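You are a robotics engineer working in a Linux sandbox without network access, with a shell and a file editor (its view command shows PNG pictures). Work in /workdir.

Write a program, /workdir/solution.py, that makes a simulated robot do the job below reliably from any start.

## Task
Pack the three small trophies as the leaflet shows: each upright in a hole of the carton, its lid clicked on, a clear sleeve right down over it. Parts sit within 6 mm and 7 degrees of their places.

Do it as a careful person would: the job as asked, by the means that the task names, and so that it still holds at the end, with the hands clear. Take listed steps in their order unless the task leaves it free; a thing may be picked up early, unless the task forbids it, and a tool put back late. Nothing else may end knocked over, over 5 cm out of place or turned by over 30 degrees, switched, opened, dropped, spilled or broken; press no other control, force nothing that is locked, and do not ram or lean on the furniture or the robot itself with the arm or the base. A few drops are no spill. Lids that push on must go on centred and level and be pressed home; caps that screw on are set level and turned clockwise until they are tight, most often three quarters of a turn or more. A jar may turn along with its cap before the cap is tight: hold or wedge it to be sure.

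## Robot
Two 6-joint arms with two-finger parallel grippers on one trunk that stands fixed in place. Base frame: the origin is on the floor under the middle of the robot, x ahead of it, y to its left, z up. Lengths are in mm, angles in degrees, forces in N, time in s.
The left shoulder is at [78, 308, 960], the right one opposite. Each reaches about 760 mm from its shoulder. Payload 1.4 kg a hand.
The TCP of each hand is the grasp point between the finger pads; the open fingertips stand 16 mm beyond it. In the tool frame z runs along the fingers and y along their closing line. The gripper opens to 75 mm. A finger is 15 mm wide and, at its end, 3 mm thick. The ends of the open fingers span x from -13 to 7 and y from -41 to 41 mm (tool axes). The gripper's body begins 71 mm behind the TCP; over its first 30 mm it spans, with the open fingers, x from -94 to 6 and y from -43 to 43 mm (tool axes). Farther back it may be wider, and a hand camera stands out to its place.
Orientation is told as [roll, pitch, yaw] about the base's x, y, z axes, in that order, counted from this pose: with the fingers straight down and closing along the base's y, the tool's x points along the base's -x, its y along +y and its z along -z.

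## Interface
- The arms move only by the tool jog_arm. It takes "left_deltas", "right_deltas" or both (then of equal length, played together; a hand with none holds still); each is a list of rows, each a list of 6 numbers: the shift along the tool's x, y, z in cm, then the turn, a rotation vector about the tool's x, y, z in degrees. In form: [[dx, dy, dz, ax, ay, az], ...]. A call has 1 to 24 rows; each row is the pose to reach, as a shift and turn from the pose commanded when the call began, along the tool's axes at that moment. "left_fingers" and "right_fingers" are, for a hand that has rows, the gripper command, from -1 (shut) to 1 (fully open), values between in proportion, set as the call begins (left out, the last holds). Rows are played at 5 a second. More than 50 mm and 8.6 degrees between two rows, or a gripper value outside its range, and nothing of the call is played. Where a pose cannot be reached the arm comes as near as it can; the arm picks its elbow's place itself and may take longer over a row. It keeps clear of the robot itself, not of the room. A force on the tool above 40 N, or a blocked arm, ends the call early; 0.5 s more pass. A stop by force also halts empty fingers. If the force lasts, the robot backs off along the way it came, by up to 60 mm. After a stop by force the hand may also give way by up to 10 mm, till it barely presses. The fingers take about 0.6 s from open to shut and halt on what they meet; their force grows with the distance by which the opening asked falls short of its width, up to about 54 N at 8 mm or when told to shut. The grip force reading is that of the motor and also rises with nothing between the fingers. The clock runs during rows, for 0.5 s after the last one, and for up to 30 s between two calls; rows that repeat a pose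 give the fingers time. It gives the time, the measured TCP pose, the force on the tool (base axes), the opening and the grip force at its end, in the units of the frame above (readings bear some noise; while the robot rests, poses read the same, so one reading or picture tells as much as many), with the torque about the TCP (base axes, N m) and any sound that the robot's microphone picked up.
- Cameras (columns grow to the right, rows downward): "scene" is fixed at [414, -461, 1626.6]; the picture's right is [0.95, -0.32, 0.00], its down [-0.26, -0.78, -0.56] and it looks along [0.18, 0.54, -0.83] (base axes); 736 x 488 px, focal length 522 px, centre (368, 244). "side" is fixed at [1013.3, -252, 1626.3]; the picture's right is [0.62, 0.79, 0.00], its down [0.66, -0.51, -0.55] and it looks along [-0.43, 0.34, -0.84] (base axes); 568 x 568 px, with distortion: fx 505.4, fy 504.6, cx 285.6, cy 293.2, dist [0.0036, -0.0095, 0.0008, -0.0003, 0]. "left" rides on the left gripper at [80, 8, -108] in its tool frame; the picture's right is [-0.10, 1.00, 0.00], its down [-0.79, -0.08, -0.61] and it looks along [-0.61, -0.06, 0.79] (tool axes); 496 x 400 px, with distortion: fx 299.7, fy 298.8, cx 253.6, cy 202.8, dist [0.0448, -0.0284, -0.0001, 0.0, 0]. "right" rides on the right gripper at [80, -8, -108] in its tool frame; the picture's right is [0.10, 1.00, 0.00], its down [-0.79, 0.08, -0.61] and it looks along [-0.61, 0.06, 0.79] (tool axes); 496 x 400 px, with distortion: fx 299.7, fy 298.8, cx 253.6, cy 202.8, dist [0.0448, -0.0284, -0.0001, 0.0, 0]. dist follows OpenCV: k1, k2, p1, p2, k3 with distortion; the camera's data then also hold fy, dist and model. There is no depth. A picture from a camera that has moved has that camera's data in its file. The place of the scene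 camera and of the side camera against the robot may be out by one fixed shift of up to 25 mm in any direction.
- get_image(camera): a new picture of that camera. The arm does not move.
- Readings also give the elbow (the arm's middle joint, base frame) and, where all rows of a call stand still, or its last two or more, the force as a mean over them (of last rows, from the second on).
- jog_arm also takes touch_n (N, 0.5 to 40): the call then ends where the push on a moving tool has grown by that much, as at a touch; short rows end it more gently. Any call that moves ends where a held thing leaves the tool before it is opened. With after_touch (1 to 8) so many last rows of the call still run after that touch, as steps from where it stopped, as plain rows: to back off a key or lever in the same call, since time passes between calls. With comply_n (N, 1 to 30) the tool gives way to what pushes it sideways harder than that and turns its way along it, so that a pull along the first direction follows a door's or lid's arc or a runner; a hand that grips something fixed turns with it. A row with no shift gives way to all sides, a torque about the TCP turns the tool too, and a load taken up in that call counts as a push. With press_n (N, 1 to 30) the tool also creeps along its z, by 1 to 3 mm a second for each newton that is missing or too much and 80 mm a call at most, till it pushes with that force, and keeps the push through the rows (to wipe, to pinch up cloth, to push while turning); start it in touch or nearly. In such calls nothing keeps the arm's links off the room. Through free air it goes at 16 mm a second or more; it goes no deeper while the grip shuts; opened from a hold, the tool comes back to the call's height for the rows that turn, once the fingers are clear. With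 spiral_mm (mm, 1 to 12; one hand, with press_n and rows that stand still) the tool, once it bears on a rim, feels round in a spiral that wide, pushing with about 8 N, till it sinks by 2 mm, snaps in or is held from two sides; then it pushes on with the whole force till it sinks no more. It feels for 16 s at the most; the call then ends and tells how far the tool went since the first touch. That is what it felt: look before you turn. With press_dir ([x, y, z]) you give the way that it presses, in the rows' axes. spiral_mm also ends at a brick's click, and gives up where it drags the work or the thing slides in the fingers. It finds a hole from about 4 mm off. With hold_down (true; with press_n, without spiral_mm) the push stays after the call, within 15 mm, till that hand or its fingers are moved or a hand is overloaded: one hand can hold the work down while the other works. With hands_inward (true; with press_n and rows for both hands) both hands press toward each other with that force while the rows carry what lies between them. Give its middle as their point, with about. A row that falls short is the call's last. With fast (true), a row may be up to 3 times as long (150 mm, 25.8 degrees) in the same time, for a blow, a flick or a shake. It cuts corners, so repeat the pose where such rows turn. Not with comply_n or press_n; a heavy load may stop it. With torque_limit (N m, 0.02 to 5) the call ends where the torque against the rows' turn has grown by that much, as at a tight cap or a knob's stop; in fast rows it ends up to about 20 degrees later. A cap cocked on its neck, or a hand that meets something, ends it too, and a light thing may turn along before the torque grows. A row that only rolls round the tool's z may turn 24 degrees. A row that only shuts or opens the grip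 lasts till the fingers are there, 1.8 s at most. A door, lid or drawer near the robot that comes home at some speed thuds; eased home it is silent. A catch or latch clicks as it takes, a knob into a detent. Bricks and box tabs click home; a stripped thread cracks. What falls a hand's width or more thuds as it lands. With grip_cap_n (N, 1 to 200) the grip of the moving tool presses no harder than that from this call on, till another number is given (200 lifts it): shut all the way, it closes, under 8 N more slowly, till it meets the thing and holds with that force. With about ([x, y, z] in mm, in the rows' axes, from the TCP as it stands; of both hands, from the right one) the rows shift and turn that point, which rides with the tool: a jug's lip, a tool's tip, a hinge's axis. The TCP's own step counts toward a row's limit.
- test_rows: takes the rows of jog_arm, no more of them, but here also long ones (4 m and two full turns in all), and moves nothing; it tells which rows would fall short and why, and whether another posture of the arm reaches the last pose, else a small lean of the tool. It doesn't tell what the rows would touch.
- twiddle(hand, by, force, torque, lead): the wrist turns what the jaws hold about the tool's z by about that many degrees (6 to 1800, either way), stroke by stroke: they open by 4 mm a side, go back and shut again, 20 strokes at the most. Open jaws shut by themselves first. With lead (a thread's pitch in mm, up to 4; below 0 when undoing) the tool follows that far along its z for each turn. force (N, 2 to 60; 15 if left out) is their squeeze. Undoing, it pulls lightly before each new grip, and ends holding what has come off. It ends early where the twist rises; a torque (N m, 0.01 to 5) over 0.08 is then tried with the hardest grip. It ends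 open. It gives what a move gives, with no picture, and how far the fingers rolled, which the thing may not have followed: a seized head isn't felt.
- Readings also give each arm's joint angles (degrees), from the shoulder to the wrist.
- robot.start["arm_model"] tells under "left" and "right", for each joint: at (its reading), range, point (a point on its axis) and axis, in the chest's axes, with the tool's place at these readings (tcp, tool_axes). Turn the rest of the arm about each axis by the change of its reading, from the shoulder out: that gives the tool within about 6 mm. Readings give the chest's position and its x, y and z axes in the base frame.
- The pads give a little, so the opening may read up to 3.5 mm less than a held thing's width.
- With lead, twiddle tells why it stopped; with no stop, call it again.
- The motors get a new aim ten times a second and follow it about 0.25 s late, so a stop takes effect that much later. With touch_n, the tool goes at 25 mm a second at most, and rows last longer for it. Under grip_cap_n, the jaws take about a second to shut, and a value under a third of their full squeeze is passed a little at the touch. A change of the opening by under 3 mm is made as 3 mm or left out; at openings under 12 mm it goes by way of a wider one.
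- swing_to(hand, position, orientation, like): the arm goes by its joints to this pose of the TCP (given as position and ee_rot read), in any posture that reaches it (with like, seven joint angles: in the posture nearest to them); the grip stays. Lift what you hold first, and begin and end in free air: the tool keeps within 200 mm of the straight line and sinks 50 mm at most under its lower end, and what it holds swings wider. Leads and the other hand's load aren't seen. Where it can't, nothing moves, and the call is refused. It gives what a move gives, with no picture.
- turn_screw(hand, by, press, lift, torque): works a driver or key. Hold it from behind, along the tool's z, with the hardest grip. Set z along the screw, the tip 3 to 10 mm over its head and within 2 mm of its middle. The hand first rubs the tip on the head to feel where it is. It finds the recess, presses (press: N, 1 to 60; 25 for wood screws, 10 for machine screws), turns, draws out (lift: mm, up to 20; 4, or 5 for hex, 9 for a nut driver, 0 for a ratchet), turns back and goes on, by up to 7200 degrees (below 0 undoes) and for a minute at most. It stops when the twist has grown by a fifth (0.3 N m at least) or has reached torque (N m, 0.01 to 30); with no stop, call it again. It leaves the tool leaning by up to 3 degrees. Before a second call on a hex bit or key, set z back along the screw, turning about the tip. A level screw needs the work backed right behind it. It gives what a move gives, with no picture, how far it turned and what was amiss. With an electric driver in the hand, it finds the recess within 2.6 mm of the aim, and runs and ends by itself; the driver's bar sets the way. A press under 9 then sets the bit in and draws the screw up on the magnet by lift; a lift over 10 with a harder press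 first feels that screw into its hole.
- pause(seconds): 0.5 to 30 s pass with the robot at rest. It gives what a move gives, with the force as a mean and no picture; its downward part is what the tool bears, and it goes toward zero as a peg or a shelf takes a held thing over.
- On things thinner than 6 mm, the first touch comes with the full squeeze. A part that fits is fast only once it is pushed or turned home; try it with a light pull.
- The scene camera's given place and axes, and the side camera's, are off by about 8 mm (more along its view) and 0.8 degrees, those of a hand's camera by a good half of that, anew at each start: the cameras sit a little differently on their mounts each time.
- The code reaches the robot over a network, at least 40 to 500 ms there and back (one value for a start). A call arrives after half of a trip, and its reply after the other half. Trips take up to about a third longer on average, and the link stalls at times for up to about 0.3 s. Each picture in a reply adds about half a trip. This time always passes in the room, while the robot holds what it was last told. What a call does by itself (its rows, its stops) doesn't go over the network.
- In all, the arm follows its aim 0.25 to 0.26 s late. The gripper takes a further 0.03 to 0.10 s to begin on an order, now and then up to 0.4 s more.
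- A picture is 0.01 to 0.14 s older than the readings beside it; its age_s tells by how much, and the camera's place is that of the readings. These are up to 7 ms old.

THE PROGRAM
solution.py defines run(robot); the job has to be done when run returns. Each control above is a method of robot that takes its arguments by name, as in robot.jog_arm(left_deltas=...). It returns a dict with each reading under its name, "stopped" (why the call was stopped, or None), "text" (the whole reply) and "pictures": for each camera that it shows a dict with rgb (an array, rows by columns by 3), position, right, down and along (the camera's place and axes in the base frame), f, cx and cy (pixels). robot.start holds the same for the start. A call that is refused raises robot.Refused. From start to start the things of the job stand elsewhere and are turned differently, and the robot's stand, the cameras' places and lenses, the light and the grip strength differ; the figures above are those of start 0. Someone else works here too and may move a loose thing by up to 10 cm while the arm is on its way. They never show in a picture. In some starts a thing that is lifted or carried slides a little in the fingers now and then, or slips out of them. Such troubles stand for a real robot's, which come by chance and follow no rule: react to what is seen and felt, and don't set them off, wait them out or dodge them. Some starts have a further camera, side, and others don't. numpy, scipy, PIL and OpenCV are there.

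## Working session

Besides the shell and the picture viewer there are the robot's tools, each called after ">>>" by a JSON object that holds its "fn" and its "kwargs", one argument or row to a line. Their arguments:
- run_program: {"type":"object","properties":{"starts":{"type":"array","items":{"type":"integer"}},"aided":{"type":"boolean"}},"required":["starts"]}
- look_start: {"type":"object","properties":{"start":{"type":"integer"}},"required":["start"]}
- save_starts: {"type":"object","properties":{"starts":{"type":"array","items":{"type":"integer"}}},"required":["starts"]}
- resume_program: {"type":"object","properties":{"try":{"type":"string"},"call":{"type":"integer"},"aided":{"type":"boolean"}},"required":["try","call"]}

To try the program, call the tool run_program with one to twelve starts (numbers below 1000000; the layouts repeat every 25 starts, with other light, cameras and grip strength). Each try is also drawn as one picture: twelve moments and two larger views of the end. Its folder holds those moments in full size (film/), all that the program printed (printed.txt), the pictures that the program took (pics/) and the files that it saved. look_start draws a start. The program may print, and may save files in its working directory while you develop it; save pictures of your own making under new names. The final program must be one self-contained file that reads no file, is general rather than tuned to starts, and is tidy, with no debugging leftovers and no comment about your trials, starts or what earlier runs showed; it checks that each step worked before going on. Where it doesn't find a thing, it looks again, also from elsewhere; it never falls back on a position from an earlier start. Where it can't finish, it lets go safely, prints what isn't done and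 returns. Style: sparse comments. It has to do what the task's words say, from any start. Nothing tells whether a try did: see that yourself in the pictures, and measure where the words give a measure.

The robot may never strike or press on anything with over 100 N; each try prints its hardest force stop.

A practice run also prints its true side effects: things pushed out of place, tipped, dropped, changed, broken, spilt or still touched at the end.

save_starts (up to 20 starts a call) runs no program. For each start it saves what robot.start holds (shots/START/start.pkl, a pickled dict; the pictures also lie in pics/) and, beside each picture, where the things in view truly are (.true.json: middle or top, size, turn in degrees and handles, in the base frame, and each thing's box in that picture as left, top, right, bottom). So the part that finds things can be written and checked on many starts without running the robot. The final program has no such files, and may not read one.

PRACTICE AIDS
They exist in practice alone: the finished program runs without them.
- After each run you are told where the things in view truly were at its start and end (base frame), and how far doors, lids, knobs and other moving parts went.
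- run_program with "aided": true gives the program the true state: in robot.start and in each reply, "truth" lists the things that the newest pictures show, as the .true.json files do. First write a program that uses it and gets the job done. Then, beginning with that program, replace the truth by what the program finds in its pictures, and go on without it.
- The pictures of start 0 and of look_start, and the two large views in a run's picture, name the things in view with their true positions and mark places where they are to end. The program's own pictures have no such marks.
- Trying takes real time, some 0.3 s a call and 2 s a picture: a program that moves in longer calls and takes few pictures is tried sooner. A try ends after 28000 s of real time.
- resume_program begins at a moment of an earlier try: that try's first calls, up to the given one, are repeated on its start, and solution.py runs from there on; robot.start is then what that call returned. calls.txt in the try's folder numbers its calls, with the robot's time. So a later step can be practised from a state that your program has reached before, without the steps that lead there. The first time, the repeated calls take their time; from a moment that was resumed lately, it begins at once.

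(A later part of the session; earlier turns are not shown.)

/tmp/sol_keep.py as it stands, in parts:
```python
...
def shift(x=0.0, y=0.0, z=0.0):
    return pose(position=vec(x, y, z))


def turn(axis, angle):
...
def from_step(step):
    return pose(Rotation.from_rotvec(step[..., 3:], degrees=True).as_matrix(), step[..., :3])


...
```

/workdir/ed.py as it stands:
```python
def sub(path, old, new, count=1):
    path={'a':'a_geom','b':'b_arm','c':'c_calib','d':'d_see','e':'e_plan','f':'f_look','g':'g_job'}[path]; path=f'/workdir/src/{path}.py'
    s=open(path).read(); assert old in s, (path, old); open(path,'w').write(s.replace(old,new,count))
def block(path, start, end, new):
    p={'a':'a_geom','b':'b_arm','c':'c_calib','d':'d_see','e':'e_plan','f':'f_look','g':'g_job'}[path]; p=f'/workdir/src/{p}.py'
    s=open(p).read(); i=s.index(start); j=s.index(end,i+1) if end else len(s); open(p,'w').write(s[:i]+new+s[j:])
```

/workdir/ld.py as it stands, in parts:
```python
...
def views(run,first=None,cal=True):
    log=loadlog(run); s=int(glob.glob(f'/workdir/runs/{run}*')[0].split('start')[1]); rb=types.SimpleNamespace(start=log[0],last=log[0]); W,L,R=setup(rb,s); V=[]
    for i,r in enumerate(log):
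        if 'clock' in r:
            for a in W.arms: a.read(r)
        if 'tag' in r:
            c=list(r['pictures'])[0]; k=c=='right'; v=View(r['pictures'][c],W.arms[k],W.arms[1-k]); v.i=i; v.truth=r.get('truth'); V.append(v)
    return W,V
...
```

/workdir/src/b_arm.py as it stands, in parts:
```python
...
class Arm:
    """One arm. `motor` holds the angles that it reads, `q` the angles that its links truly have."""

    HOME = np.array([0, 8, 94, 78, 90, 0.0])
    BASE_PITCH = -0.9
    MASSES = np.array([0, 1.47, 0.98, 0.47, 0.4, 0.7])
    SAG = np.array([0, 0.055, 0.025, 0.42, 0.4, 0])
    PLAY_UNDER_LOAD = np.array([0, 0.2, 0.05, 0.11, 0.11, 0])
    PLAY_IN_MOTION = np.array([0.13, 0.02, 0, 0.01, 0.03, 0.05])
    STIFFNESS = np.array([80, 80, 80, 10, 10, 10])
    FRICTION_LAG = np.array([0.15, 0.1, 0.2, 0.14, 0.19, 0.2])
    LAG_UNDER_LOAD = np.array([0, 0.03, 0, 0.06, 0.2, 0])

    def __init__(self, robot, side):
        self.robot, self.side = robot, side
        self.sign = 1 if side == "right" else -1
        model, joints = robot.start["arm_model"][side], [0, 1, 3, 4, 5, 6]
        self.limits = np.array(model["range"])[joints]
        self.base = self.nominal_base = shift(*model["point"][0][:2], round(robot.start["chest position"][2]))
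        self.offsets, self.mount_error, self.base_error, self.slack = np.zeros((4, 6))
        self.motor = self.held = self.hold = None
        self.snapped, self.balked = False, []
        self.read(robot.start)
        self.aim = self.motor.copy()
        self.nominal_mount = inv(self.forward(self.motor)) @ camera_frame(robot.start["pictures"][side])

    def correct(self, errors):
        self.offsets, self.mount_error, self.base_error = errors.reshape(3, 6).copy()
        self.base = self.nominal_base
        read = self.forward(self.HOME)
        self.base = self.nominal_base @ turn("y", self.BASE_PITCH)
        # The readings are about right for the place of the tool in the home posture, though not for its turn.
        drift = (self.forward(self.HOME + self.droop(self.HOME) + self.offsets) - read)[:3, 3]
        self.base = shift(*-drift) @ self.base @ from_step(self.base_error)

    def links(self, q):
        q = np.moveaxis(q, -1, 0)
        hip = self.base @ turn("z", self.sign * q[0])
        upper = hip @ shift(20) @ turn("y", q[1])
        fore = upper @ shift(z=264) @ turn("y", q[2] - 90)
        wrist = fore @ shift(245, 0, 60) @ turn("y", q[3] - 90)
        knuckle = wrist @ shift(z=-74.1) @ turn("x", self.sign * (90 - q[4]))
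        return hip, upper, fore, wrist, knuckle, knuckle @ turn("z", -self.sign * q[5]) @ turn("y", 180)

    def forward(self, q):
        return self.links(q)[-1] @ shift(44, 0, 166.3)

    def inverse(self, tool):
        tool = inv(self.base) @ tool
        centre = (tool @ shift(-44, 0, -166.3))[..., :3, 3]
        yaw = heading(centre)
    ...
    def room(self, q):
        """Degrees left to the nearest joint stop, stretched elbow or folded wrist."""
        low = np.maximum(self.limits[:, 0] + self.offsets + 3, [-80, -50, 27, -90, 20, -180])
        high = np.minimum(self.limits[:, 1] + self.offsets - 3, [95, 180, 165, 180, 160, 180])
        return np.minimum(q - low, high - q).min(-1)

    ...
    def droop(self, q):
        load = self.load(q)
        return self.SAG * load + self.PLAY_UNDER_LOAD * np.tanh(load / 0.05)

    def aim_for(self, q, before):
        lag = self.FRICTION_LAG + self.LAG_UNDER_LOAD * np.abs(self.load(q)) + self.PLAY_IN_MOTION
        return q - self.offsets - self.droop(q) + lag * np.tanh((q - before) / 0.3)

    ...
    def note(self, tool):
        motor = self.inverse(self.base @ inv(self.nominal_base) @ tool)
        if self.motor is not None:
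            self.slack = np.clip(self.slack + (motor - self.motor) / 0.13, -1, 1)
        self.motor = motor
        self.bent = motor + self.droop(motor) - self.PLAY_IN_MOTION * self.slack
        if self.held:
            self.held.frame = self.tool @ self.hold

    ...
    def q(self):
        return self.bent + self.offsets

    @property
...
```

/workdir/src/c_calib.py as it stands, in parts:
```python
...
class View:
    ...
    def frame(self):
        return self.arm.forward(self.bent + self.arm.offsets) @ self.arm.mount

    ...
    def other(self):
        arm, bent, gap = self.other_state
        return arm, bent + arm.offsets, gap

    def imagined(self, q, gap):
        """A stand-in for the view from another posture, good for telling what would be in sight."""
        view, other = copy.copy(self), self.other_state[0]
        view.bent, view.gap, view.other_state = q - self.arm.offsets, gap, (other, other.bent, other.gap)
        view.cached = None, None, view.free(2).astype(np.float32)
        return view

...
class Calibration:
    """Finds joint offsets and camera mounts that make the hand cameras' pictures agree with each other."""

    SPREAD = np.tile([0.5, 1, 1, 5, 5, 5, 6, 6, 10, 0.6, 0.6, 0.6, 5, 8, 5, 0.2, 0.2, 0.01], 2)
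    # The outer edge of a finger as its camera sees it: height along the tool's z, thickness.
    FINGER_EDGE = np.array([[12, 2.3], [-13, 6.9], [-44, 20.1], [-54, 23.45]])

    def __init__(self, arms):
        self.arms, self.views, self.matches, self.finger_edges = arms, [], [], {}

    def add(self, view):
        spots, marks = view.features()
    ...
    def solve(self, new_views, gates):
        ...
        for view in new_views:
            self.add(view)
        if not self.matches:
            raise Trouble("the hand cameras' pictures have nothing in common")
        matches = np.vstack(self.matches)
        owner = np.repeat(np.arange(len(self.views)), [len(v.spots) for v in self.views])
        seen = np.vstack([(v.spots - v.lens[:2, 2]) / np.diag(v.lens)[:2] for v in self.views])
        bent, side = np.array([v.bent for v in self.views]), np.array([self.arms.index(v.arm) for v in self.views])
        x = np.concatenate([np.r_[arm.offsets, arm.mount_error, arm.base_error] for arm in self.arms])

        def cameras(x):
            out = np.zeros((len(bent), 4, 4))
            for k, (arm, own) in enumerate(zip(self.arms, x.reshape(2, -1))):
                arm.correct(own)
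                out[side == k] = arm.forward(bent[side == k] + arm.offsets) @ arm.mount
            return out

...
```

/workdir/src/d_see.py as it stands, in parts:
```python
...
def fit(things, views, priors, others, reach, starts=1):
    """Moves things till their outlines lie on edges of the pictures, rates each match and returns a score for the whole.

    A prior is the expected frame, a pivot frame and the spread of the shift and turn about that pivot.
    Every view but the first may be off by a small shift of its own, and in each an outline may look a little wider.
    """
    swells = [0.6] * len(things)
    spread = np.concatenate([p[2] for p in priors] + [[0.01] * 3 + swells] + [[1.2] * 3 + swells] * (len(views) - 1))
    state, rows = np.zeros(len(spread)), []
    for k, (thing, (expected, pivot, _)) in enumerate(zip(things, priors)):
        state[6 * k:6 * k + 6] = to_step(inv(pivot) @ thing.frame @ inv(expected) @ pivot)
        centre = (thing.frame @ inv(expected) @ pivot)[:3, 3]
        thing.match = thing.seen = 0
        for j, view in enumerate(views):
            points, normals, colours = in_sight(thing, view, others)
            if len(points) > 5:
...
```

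```bash
cd /workdir && cp -r src /tmp/src_before_cap && cat > /tmp/e.py <<'EOF'
from ed import *
sub('b','''    HOME = np.array([0, 8, 94, 78, 90, 0.0])
    BASE_PITCH = -0.9
''','''    HOME, REACHING = np.array([[0, 8, 94, 78, 90, 0.0], [15, 45, 70, 50, 90, 0]])
    TRIM_PITCH, MOST_TRIM = -0.6, 7.5
''')
sub('b','''        self.base = self.nominal_base = shift(''','''        self.base = shift(''')
sub('b','''        self.offsets, self.mount_error, self.base_error, self.slack = np.zeros((4, 6))
        self.motor = self.held = self.hold = None
        self.snapped, self.balked = False, []
''','''        self.motor = self.held = self.hold = None
        self.slack, self.snapped, self.balked = np.zeros(6), False, []
        self.correct(np.zeros(18))
''')
block('b','    def correct(self','    def links(self','''    def correct(self, errors):
        self.offsets, self.mount_error, self.trim_error = errors.reshape(3, 6).copy()
        # One rigid trim makes up for the joints' offsets, as far as the tool's place in the home posture goes.
        swing = self.base @ turn("y", self.TRIM_PITCH) @ turn("z", -self.sign * self.offsets[0]) @ inv(self.base)
        drift = (swing @ self.forward(self.HOME + self.droop(self.HOME) + self.offsets) - self.forward(self.HOME))[:3, 3]
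        self.trim = shift(*-drift) @ self.base @ from_step(self.trim_error) @ inv(self.base) @ swing
        self.skew = self.true_angles(self.REACHING) - self.REACHING

    def trim_angles(self, bent):
        """The turns of the joints that the trim asks for, and the share of them that it gets: less near full stretch."""
        turns = self.inverse(self.trim @ self.forward(bent + self.offsets)) - bent - self.offsets
        return turns, self.MOST_TRIM / np.maximum(np.abs(turns).max(-1, keepdims=True), self.MOST_TRIM)

    def true_angles(self, bent):
        turns, share = self.trim_angles(bent)
        return bent + self.offsets + share * turns

    def bent_for(self, q):
        bent = q - self.skew
        for _ in range(5):
            bent = bent + q - self.true_angles(bent)
        return bent

''')
sub('b','self.limits[:, 0] + self.offsets + 3, [-80, -50, 27,','self.limits[:, 0] + np.maximum(self.skew, 0) + 3, [-80, -50, 27,')
sub('b','self.limits[:, 1] + self.offsets - 3','self.limits[:, 1] + np.minimum(self.skew, 0) - 3')
sub('b','return q - self.offsets - self.droop(q) + lag','return self.bent_for(q) - self.droop(q - self.skew) + lag')
sub('b','motor = self.inverse(self.base @ inv(self.nominal_base) @ tool)','motor = self.inverse(tool)')
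sub('b','        return self.bent + self.offsets\n','        return self.true_angles(self.bent)\n')
sub('c','self.arm.forward(self.bent + self.arm.offsets) @ self.arm.mount','''self.arm.forward(self.arm.true_angles(self.bent)) @ self.arm.mount

    @property
    def doubt(self):
        """How far the camera may be from where it is reckoned."""
        return 0.85 + 6 * (1 - self.arm.trim_angles(self.bent)[1][0])''')
sub('c','return arm, bent + arm.offsets, gap','return arm, arm.true_angles(bent), gap')
sub('c','= q - self.arm.offsets, gap','= self.arm.bent_for(q), gap')
sub('c','[0.5, 1, 1, 5, 5, 5, 6, 6, 10, 0.6, 0.6, 0.6, 5, 8, 5, 0.2, 0.2, 0.01]','[1.7, 1, 1, 5, 5, 5, 6, 6, 10, 0.6, 0.6, 0.6, 5, 8, 5, 0.2, 0.2, 0.5]')
sub('c','arm.mount_error, arm.base_error]','arm.mount_error, arm.trim_error]')
sub('c','arm.forward(bent[side == k] + arm.offsets)','arm.forward(arm.true_angles(bent[side == k]))')
sub('d','''    spread = np.concatenate([p[2] for p in priors] + [[0.01] * 3 + swells] + [[1.2] * 3 + swells] * (len(views) - 1))''',
'''    doubts = [0.01] + [np.hypot(views[0].doubt, view.doubt) for view in views[1:]]
    spread = np.concatenate([p[2] for p in priors] + [[doubt] * 3 + swells for doubt in doubts])''')
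EOF
PYTHONPATH=. python3 /tmp/e.py; grep -n "nominal_base\|base_error\|offsets" src/*.py | grep -v "^src/b_arm.py:[2-5][0-9]:" ; sed -i 's/base_error/trim_error/g' dbg.py ld.py; cat fake.py
```

```text
src/c_calib.py:121:    """Finds joint offsets and camera mounts that make the hand cameras' pictures agree with each other."""
src/c_calib.py:193:        x = np.concatenate([np.r_[arm.offsets, arm.mount_error, arm.trim_error] for arm in self.arms])
src/d_see.py:74:    """The best few edges across each outline point: their offsets along its normal, and how well they suit it."""
src/d_see.py:76:    offsets = np.arange(-reach, reach + 0.01, 0.2 if reach < 6 else 0.4)
src/d_see.py:77:    lines = view.project(points[:, None] + normals[:, None] * offsets[:, None])
src/d_see.py:91:    return offsets[best], np.take_along_axis(merit, best, 1)
src/d_see.py:163:    slopes, noise, owner, offsets, merits = (np.concatenate(column) for column in zip(*rows))
src/d_see.py:169:        likely = merits * np.exp(-(offsets - (guesses @ slopes.T)[..., None]) ** 2 / (2 * variance[:, None]))
src/d_see.py:172:        guesses = np.linalg.solve(system, ((weights * offsets).sum(-1) @ slopes - state / spread ** 2)[..., None])[..., 0]
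# offline planning test on saved starts: kinematic robot, truth instead of pictures
exec(open('ld.py').read())
import common, traceback
class Fake:
    class Refused(Exception): pass
    def __init__(s,n):
        s.start=dict(common.start(n)); s.start['truth']=common.truth(n); s.last=s.start; s.st=dict(s.start); s.t=0
    def jog_arm(s,**k):
        for a in s.job.arms:
            if a.side+'_deltas' in k:
                R=np.array(k[a.side+'_deltas'])*[10,10,10,1,1,1]; F=from_step(np.vstack([np.zeros(6),R])); d=to_step(inv(F[:-1])@F[1:])
                if norm(d[:,:3],axis=1).max()>50 or norm(d[:,3:],axis=1).max()>8.6: raise s.Refused('row too long')
                T=a.nominal_base@inv(a.base)@a.forward(a.aim)@F[-1]@turn('y',180); s.t+=len(R)*.2+.8
                s.st[a.side+'_position']=T[:3,3]; s.st[a.side+'_ee_rot']=Rotation.from_matrix(T[:3,:3]).as_euler('xyz',degrees=True)
                if a.side+'_fingers' in k:
                    g=(k[a.side+'_fingers']+1)*37.5
                    if g==0:
                        p=along(a.tool,5); t=min([t for t in s.job.things if t.kind in SHAPES],key=lambda t:t.distance(p[None])[0]); g=2*np.interp(place(inv(t.frame),p)[0,2],*np.reshape(SHAPES[t.kind],(-1,2)).T)
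                    s.st[a.side+'_finger_gap']=g
        return dict(s.st,text='',stopped=None,heard='snap')
class FJ(Job):
    def picture(s,arm):
        T=arm.nominal_base@inv(arm.base)@arm.forward(arm.motor)@arm.nominal_mount; p=dict(s.robot.start['pictures'][arm.side],right=T[:3,0],down=T[:3,1],along=T[:3,2],position=T[:3,3])
        s.last_view[arm]=View(p,arm,s.other(arm)); return s.last_view[arm]
    def explore(s):
        for a in s.arms: a.correct(np.r_[s.random.normal(0,[.3,.7,.7,2,2,2]),np.zeros(12)]); a.read(s.robot.start); a.aim=a.motor.copy()
        for a in s.arms: s.park(a)
        for a in s.arms:
            for q in np.c_[SWEEP_TURNS[a.side],SWEEP]: s.travel(a,q,OPEN)
            s.park(a); s.picture(a)
        s.rb=s.robot; s.d=np.zeros(3); sync(s); s.bench=s.crate.frame; s.out=[str([len(s.all(k)) for k in PARTS]).replace('[3, 3, 3]','')]
    def survey(s,widely=False):
        for a in s.arms:
            if not a.held: s.park(a)
        s.tray_top=12
    def track(s,*a): return 0
    def grasp(s,arm,part,tool):
        h=inv(part.frame)@tool; s.out.append(f'{part.kind[0]}{arm.side[0].upper()}{"^" if at_top(part.kind,h) else "_"}{(180-lean(h))*np.sign(-h[2,0]):.0f}'); super().grasp(arm,part,tool)
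    def set_in(s,arm,cell,tool):
        c=s.clearance(arm,arm.inverse(tool)[None],opening(arm.held.kind,inv(arm.hold)),(None,None),[arm.held],True)[0]; s.out[-1]+=f'>{cell}'+(f'(c{c:.0f})' if c<4 else ''); super().set_in(arm,cell,tool)
        w=s.other(arm); d=norm((w.tool@w.mount-tool)[:3,3])
        if d>330: s.out[-1]+=f'(w{d:.0f})'
    def viewpoint(s,*a):
        q=super().viewpoint(*a)
        if q is None: s.out.append('NOVIEW')
        return q
    def route(s,arm,goal,gap=None,margin=22.):
        try: return super().route(arm,goal,gap,margin)
        except NoWay:
            if margin<10: s.out.append(f'[{arm.q.round()}->{goal.round()} {s.clearance(arm,np.array([arm.q,goal]),gap)} {s.clearance(arm,np.array([arm.q,goal]),gap,alone=True)}]')
            raise
    def put_down(s,arm): s.out.append('PUT'); super().put_down(arm)
MOST_TROUBLES=1; Arm.FRICTION_LAG=Arm.LAG_UNDER_LOAD=np.zeros(6)
if __name__=='__main__':
  for n in eval(sys.argv[1]):
    if len({t['name'] for t in common.truth(n)}&set(KIND))<5: continue
    rb=Fake(n); J=rb.job=FJ(rb); J.random=np.random.default_rng(n); t0=time.time(); J.out=[]; print=lambda *a:J.out.append('!'+a[0][14:])
    try: J.pack()
    except Trouble as e: J.out.append('FAIL '+str(e))
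    except Exception: traceback.print_exc()
    sys.stdout.write(f'{n} {" ".join(J.out)} {rb.t:.0f}s {time.time()-t0:.0f}\n'); sys.stdout.flush()
```

```bash
cd /workdir && ls && wc -l src/*.py && cat build.sh && cat src/a_geom.py src/b_arm.py
```

```text
__pycache__
age.py
aid.py
ba.pkl
ba.py
base0.py
base1.py
build.sh
c1.py
c2.py
c3.py
c4.py
c5.py
c6.py
c7.py
cal.pkl
cal2.pkl
common.py
dbg.py
dev.py
ed.py
ev.sh
exp.py
fails.py
fake.py
fk.sh
free.py
geo.py
geo2.py
geo3.py
geo4.py
kin.py
lag.py
ld.py
lg.sh
mkexp.py
opt.py
pics
reg.py
runs
seg.sh
sfm.py
sh.py
sheet.py
shots
solution.py
src
start0
sv.py
t.py
t1.py
t2.py
t3.py
t4.py
t5.py
t_cal.py
v.png
v2.png
verr.py
vis0.py
x1.py
x2.py
x24.npy
x3.py
x4.py
x5.py
x6.py
x7.py
x8.py
  159 src/a_geom.py
  251 src/b_arm.py
  250 src/c_calib.py
  267 src/d_see.py
  187 src/e_plan.py
  177 src/f_look.py
  283 src/g_job.py
 1574 total
#!/bin/bash
cd /workdir; cat src/[a-z]_*.py "$@" > solution.py; python3 -m py_compile solution.py
"""Packs three small trophies: each upright in a hole of the carton, its lid clicked on, a sleeve over it.

Lengths are in mm and angles in degrees. Poses are 4x4 matrices, often stacked. A part's own frame
has its origin in the middle of its foot and z along its axis.
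"""
import contextlib
import copy
import functools
import itertools

import cv2
import numpy as np
from numpy.linalg import inv, norm
from scipy import linalg, ndimage, sparse
from scipy.sparse.csgraph import connected_components
from scipy.spatial.transform import Rotation

CELL_PITCH, CELL_HALF, CELL_FLOOR, CARTON_TOP, HOLE_FLOOR = 81.0, 38.8, 25.2, 35.0, 3.0
TROPHY_HEIGHT, LID_PLUG, SLEEVE_HEIGHT, SLEEVE_RADIUS = 149.0, 4.0, 160.0, 36.5
HOLE_MOUTH, HOLE_RADIUS = 22.0, 10.0
CRATE_FLOOR, TRAY_RIM = 8.0, 12.0
UP = np.array([0.0, 0.0, 1.0])
CELLS = np.outer([-1, 0, 1], [CELL_PITCH, 0, 0])

# Turned parts as stacks of cones: (lower height, its radius, upper height, its radius).
SHAPES = {
    "trophy": [(0, 8.5, 27, 8.5), (27, 9, 65, 22), (65, 22, 112, 31), (112, 18.5, 149, 21.6)],
    "lid": [(0, 17, 4, 17), (4, 24, 8, 24), (8, 20, 18, 8), (18, 7, 37, 7)],
    "sleeve": [(0, SLEEVE_RADIUS, SLEEVE_HEIGHT, SLEEVE_RADIUS)],
}
# A finger along the tool's z: its thickness, and how far it extends along the tool's -x.
FINGER_Z = np.array([-71.0, -55, -45, -30, -14, 0, 17])
FINGER_THICK = np.array([24.0, 24, 20.5, 14, 7, 4, 2.5])
FINGER_BACK = np.array([90.0, 80, 54, 36, 24, 15, 8])
OPEN = 75.0
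CHANCE_MATCH = {"crate": 0.5, "carton": 0.22, "trophy": 0.16, "lid": 0.16, "sleeve": 0.15}


class Trouble(Exception):
    """A step did not work out."""


class NoWay(Trouble):
    """An arm has no free way to its goal."""


# ---------------------------------------------------------------- geometry

def pose(rotation=np.eye(3), position=(0, 0, 0)):
    rotation, position = np.asarray(rotation), np.asarray(position)
    out = np.zeros(np.broadcast_shapes(rotation.shape[:-2], position.shape[:-1]) + (4, 4))
    out[..., :3, :3], out[..., :3, 3], out[..., 3, 3] = rotation, position, 1
    return out


def vec(*parts):
    return np.stack(np.broadcast_arrays(*parts), -1).astype(float)


def unit(v):
    return v / (norm(v, axis=-1, keepdims=True) + 1e-12)


def shift(x=0.0, y=0.0, z=0.0):
    return pose(position=vec(x, y, z))


def turn(axis, angle):
    angle = np.radians(angle)
    i, j = {"x": (1, 2), "y": (2, 0), "z": (0, 1)}[axis]
    out = np.tile(np.eye(4), np.shape(angle) + (1, 1))
    out[..., i, i] = out[..., j, j] = np.cos(angle)
    out[..., j, i], out[..., i, j] = np.sin(angle), -np.sin(angle)
    return out


def from_step(step):
    return pose(Rotation.from_rotvec(step[..., 3:], degrees=True).as_matrix(), step[..., :3])


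def to_step(frame):
    return np.concatenate([frame[..., :3, 3], Rotation.from_matrix(frame[..., :3, :3]).as_rotvec(degrees=True)], -1)


def place(frame, points):
    return points @ np.swapaxes(frame[..., :3, :3], -1, -2) + frame[..., None, :3, 3]


def along(frame, height):
    return frame[..., :3, 3] + height * frame[..., :3, 2]


def lean(frame):
    return np.degrees(np.arccos(np.clip(frame[..., 2, 2], -1, 1)))


def heading(v):
    return np.degrees(np.arctan2(v[..., 1], v[..., 0]))


def moved_onto(frame, goal):
    """The frame brought onto the goal's origin and axis by the least turn."""
    hinge = np.cross(frame[:3, 2], goal[:3, 2])
    swing = Rotation.from_rotvec(unit(hinge) * np.arctan2(norm(hinge), frame[:3, 2] @ goal[:3, 2]))
    return pose(swing.as_matrix() @ frame[:3, :3], goal[:3, 3])


def grid(*axes):
    return [a.ravel() for a in np.meshgrid(*axes, indexing="ij")]


def outside(*excess):
    """Signed distance to a solid, from the distances beyond its mutually square faces."""
    return np.sqrt(sum(np.maximum(e, 0) ** 2 for e in excess)) + np.minimum(np.maximum.reduce(excess), 0)


def hand_distance(points, gap):
    x, y, z = points[..., 0], np.abs(points[..., 1]), points[..., 2]
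    thick, back = np.interp(z, FINGER_Z, FINGER_THICK), np.interp(z, FINGER_Z, FINGER_BACK)
    return np.minimum.reduce([
        outside(np.maximum(x - 7, 0.75 * (-back - x)), np.maximum(gap / 2 - y, y - gap / 2 - thick), np.abs(z + 27) - 44),
        outside(np.abs(x + 44) - 50, y - 43, np.abs(z + 75) - 11),
        outside(np.hypot(x + 44, y) - 30, np.abs(z + 140) - 56),
        outside(np.abs(x) - 94, y - 14, np.abs(z + 117) - 8),
        norm(vec(x - 87, np.maximum(y - 9, 0), z + 117), axis=-1) - 18])


class Thing:
    def __init__(self, kind, frame):
        self.kind, self.frame = kind, frame
        self.cell, self.match, self.seen = None, 0.0, 0

    def distance(self, points):
        x, y, z = np.moveaxis(place(inv(self.frame), points), -1, 0)
        if self.kind == "carton":
            return outside(np.abs(x) - 123, np.abs(y) - 42, z - CARTON_TOP)
        if self.kind == "crate":
            edge = np.maximum(np.abs(x) - 150, np.abs(y) - 115)
            return np.minimum(outside(np.maximum(edge, -edge - np.interp(z, [0, 60], [27, 16])), z - 60), outside(edge, z - CRATE_FLOOR))
        radius = np.hypot(x, y)
        return np.minimum.reduce([outside(radius - np.interp(z, [z0, z1], [r0, r1]), np.maximum(z0 - z, z - z1))
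                                  for z0, r0, z1, r1 in SHAPES[self.kind]])

    def skin(self):
        rings = [(z, np.interp(z, [z0, z1], [r0, r1])) for z0, r0, z1, r1 in SHAPES[self.kind]
                 for z in np.linspace(z0, z1, 2 + int((z1 - z0) / 40))]
        a = np.radians(np.arange(0, 360, 45))
        return np.vstack([vec(r * np.cos(a), r * np.sin(a), z) for z, r in rings])

    @property
    def evidence(self):
        """How far its last match with the pictures exceeds chance; from 1 on, it counts as seen."""
        return (self.match - CHANCE_MATCH[self.kind]) * min(self.seen / 6, np.sqrt(self.seen))

    @property
    def middle(self):
        return along(self.frame, SHAPES[self.kind][-1][2] / 2 if self.kind in SHAPES else 30)


# ---------------------------------------------------------------- arms

class Arm:
    """One arm. `motor` holds the angles that it reads, `q` the angles that its links truly have."""

    HOME, REACHING = np.array([[0, 8, 94, 78, 90, 0.0], [15, 45, 70, 50, 90, 0]])
    TRIM_PITCH, MOST_TRIM = -0.6, 7.5
    MASSES = np.array([0, 1.47, 0.98, 0.47, 0.4, 0.7])
    SAG = np.array([0, 0.055, 0.025, 0.42, 0.4, 0])
    PLAY_UNDER_LOAD = np.array([0, 0.2, 0.05, 0.11, 0.11, 0])
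    PLAY_IN_MOTION = np.array([0.13, 0.02, 0, 0.01, 0.03, 0.05])
    STIFFNESS = np.array([80, 80, 80, 10, 10, 10])
    FRICTION_LAG = np.array([0.15, 0.1, 0.2, 0.14, 0.19, 0.2])
    LAG_UNDER_LOAD = np.array([0, 0.03, 0, 0.06, 0.2, 0])

    def __init__(self, robot, side):
        self.robot, self.side = robot, side
        self.sign = 1 if side == "right" else -1
        model, joints = robot.start["arm_model"][side], [0, 1, 3, 4, 5, 6]
        self.limits = np.array(model["range"])[joints]
        self.base = shift(*model["point"][0][:2], round(robot.start["chest position"][2]))
        self.motor = self.held = self.hold = None
        self.slack, self.snapped, self.balked = np.zeros(6), False, []
        self.correct(np.zeros(18))
        self.read(robot.start)
        self.aim = self.motor.copy()
        self.nominal_mount = inv(self.forward(self.motor)) @ camera_frame(robot.start["pictures"][side])

    def correct(self, errors):
        self.offsets, self.mount_error, self.trim_error = errors.reshape(3, 6).copy()
        # One rigid trim makes up for the joints' offsets, as far as the tool's place in the home posture goes.
        swing = self.base @ turn("y", self.TRIM_PITCH) @ turn("z", -self.sign * self.offsets[0]) @ inv(self.base)
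        drift = (swing @ self.forward(self.HOME + self.droop(self.HOME) + self.offsets) - self.forward(self.HOME))[:3, 3]
        self.trim = shift(*-drift) @ self.base @ from_step(self.trim_error) @ inv(self.base) @ swing
        self.skew = self.true_angles(self.REACHING) - self.REACHING

    def trim_angles(self, bent):
        """The turns of the joints that the trim asks for, and the share of them that it gets: less near full stretch."""
        turns = self.inverse(self.trim @ self.forward(bent + self.offsets)) - bent - self.offsets
        return turns, self.MOST_TRIM / np.maximum(np.abs(turns).max(-1, keepdims=True), self.MOST_TRIM)

    def true_angles(self, bent):
        turns, share = self.trim_angles(bent)
        return bent + self.offsets + share * turns

    def bent_for(self, q):
        bent = q - self.skew
        for _ in range(5):
            bent = bent + q - self.true_angles(bent)
        return bent

    def links(self, q):
        q = np.moveaxis(q, -1, 0)
        hip = self.base @ turn("z", self.sign * q[0])
        upper = hip @ shift(20) @ turn("y", q[1])
        fore = upper @ shift(z=264) @ turn("y", q[2] - 90)
        wrist = fore @ shift(245, 0, 60) @ turn("y", q[3] - 90)
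        knuckle = wrist @ shift(z=-74.1) @ turn("x", self.sign * (90 - q[4]))
        return hip, upper, fore, wrist, knuckle, knuckle @ turn("z", -self.sign * q[5]) @ turn("y", 180)

    def forward(self, q):
        return self.links(q)[-1] @ shift(44, 0, 166.3)

    def inverse(self, tool):
        tool = inv(self.base) @ tool
        centre = (tool @ shift(-44, 0, -166.3))[..., :3, 3]
        yaw = heading(centre)
        m = turn("z", -yaw) @ tool @ turn("y", 180)
        pitch = np.arctan2(m[..., 0, 2], m[..., 2, 2])
        out = np.hypot(centre[..., 0], centre[..., 1]) - 20 + 74.1 * np.sin(pitch)
        up = centre[..., 2] + 74.1 * np.cos(pitch)
        upper, fore = 264.0, np.hypot(245, 60)
        bend = np.arccos(np.clip((out ** 2 + up ** 2 - upper ** 2 - fore ** 2) / (2 * upper * fore), -1, 1))
        shoulder = np.arctan2(out, up) - np.arctan2(fore * np.sin(bend), upper + fore * np.cos(bend))
        elbow = bend + np.arctan2(60, 245)
        return np.degrees(vec(np.radians(self.sign * yaw), shoulder, elbow, pitch + np.pi - shoulder - elbow,
                              np.pi / 2 + self.sign * np.arcsin(np.clip(m[..., 1, 2], -1, 1)),
                              -self.sign * np.arctan2(m[..., 1, 0], m[..., 1, 1])))

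    def room(self, q):
        """Degrees left to the nearest joint stop, stretched elbow or folded wrist."""
        low = np.maximum(self.limits[:, 0] + np.maximum(self.skew, 0) + 3, [-80, -50, 27, -90, 20, -180])
        high = np.minimum(self.limits[:, 1] + np.minimum(self.skew, 0) - 3, [95, 180, 165, 180, 160, 180])
        return np.minimum(q - low, high - q).min(-1)

    def axes(self, q):
        links = self.links(q)
        ways = [(2, self.sign), (1, 1), (1, 1), (1, 1), (0, -self.sign), (2, self.sign)]
        return np.array([f[:3, k] * s for f, (k, s) in zip(links, ways)]), np.array([f[:3, 3] for f in links])

    def load(self, q):
        axes, at = self.axes(q)
        centres = [at[0], (at[1] + at[2]) / 2, (at[2] + at[3]) / 2, (at[3] + at[4]) / 2, at[4], along(self.links(q)[-1], 76)]
        weights = vec(0, 0, -9.81e-3 * self.MASSES)
        return np.array([axes[i] @ np.cross(centres[i:] - at[i], weights[i:]).sum(0) for i in range(6)])

    def droop(self, q):
        load = self.load(q)
        return self.SAG * load + self.PLAY_UNDER_LOAD * np.tanh(load / 0.05)

    def aim_for(self, q, before):
        lag = self.FRICTION_LAG + self.LAG_UNDER_LOAD * np.abs(self.load(q)) + self.PLAY_IN_MOTION
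        return self.bent_for(q) - self.droop(q - self.skew) + lag * np.tanh((q - before) / 0.3)

    def read(self, reply):
        rotation = Rotation.from_euler("xyz", reply[self.side + "_ee_rot"], degrees=True).as_matrix()
        self.gap, self.force = reply[self.side + "_finger_gap"], np.array(reply[self.side + "_contact_force"])
        self.note(pose(rotation, reply[self.side + "_position"]) @ turn("y", 180))

    def note(self, tool):
        motor = self.inverse(tool)
        if self.motor is not None:
            self.slack = np.clip(self.slack + (motor - self.motor) / 0.13, -1, 1)
        self.motor = motor
        self.bent = motor + self.droop(motor) - self.PLAY_IN_MOTION * self.slack
        if self.held:
            self.held.frame = self.tool @ self.hold

    @property
    def q(self):
        return self.true_angles(self.bent)

    @property
    def tool(self):
        return self.forward(self.q)

    @property
    def mount(self):
        return self.nominal_mount @ from_step(self.mount_error)

    def take(self, thing):
        self.held, self.hold = thing, inv(self.tool) @ thing.frame

    def hand_balls(self, gap):
        balls = [(x, s * (gap / 2 + y), z, 1) for z, thick, back in zip(FINGER_Z, FINGER_THICK, FINGER_BACK)
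                 for s in (-1, 1) for x, y in ((6, 1), (6, thick - 1), (1 - back, 1), (-back / 2, thick - 1))]
        balls += [(x, y, -76, 12) for x in (-82, -44, -6) for y in (-31, 0, 31)]
        balls += [(-44, 0, z, 31) for z in (-105, -135, -166)] + [(-82, 0, -100, 15)]
        return np.array(balls + [(x, -self.sign * x / 10, -117, r) for x, r in ((10, 10), (35, 10), (60, 10), (87, 18))])

    def arm_balls(self, q):
        _, upper, fore, wrist, _, _ = self.links(q)
        centres = [place(upper, vec(0, 0, [130, 200, 264])), place(fore, vec([50, 100, 150, 200, 245], 0, 60)),
                   place(wrist, vec([40, 40, 75], 0, [-20, -74, -74]))]
        return np.concatenate(centres, -2), np.array([45, 45, 55, 45, 38, 38, 38, 45, 40, 38, 36])

    def balls(self, q, gap, load=np.zeros((0, 3))):
        hand = np.vstack([self.hand_balls(gap), np.pad(load, [(0, 0), (0, 1)])])
        centres, radii = self.arm_balls(q)
        return np.concatenate([place(self.forward(q), hand[:, :3]), centres], -2), np.r_[hand[:, 3], radii + 10]

    def distance(self, points, q=None, gap=None):
        q = self.q if q is None else q
        centres, radii = self.arm_balls(q)
        hand = hand_distance(place(inv(self.forward(q)), points), self.gap if gap is None else gap)
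        square = (points ** 2).sum(-1)[..., None] - 2 * points @ centres.T + (centres ** 2).sum(-1)
        return np.minimum(hand, (np.sqrt(np.maximum(square, 0)) - radii).min(-1))

    def send(self, aims, gap=None, **options):
        """Plays motor angles as rows; returns the last reply."""
        for first in range(0, len(aims), 24):
            chunk = np.array(aims[first:first + 24])
            rows = to_step(inv(self.forward(self.aim)) @ self.forward(chunk)) / [10, 10, 10, 1, 1, 1]
            options[self.side + "_deltas"] = rows.round(4).tolist()
            if gap is not None:
                options[self.side + "_fingers"] = float(np.clip(2 * gap / OPEN - 1, -1, 1))
            reply = self.robot.jog_arm(**options)
            self.read(reply)
            self.aim = chunk[-1]
            self.snapped |= (reply.get("heard") or "thud") != "thud"
            if "out of reach" in reply["text"]:
                reply["stopped"] = "out of reach"
            if reply["stopped"]:
                self.aim = self.motor.copy()
            if self.held and (self.gap < 6 or "left the tool" in str(reply["stopped"])):
                lost, self.held = self.held, None
                raise Trouble(f"a {lost.kind} slipped from the {self.side} hand")
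            if reply["stopped"]:
                break
        return reply

    def follow(self, path, pace=1.0, gap=None):
        """Moves through a list of link angles, straight in joint space."""
        aims, last = [], self.aim
        for before, q in zip([self.q, *path], path):
            aim = self.aim_for(q, before)
            probe = self.forward(np.linspace(last, aim, 9))
            steps = to_step(inv(probe[:-1]) @ probe[1:]) * 8
            size = max(norm(steps[:, :3], axis=1).max() / 40, norm(steps[:, 3:], axis=1).max() / 8, np.abs(aim - last).max() / 10)
            aims += list(np.linspace(last, aim, int(size / pace) + 2)[1:])
            last = aim
        aims.insert(-1, 0.7 * last + 0.3 * ([self.aim] + aims)[-2])
        reply = self.send(aims, gap)
        if reply["stopped"] or np.abs(self.motor - self.aim).max() > 6:
            self.aim = self.motor.copy()
            self.balked.append(self.q)
            raise Trouble(f"the {self.side} arm was held up ({reply['stopped']})")

    def line(self, goal, start=None):
        start = self.tool if start is None else start
        step = to_step(inv(start) @ goal)
        count = int(max(norm(step[:3]) / 12, norm(step[3:]) / 4)) + 1
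        return self.inverse(start @ from_step(np.linspace(0, 1, count + 1)[1:, None] * step))

    def glide(self, goal, pace=0.4, gap=None):
        path = self.line(goal)
        if self.room(path).min() < -5:
            raise Trouble(f"the {self.side} arm cannot reach")
        self.follow(list(path), pace, gap)

    def settle(self, goal, point=(0, 0, 0), within=1.0, tries=5):
        """Nudges the aim until a point of the tool rests where the goal has it."""
        target, point = self.inverse(goal), np.array([point], float)
        for _ in range(tries):
            miss = (place(goal, point) - place(self.tool, point))[0]
            if norm(miss * [1, 1, 0.6]) < within and norm(to_step(inv(goal) @ self.tool)[3:]) < 1:
                return
            error, fresh = target - self.q, self.aim_for(target, self.q) - self.aim
            self.send([self.aim + np.clip(np.where(fresh * error > error ** 2, (fresh + error) / 2, error), -1.2, 1.2)])

    def press(self, point, most):
        """Pushes straight down at a point, harder and harder, till something snaps; then eases off."""
        start, level, trim = self.forward(self.motor), self.motor, np.zeros(6)
        axes, at = self.axes(self.q)
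        give = np.degrees((axes * np.cross((point - at) / 1000, -UP)).sum(1) / self.STIFFNESS)

        def push(force):
            nonlocal level, trim
            self.send(list(np.linspace(self.aim, level + (give + trim) * force, 3)[1:]))
            level = self.inverse(shift(z=(self.forward(self.motor) - start)[2, 3]) @ start)
            trim = trim + 0.7 * (level - self.motor) / max(force, 8)

        for force in range(2, most + 1, 2):
            push(force)
            if self.snapped or norm((self.forward(self.motor) - start)[:3, 3] / [4, 4, 14]) > 1:
                break
        for share in (0.6, 0.3, 0.05):
            push(share * force)

    def release(self, gap):
        """Opens the fingers; an order that changes little may be left out, and then it is given from a firmer grip."""
        thing, shut, self.held = self.held, self.gap, None
        for force in (20, 25, 30):
            self.send([self.aim] * 2, gap)
            if self.gap > min(shut + 1.5, OPEN - 1):
                return
            self.send([self.aim], 0, grip_cap_n=force)
        self.held = thing
        raise Trouble(f"the {self.side} hand does not open")
```

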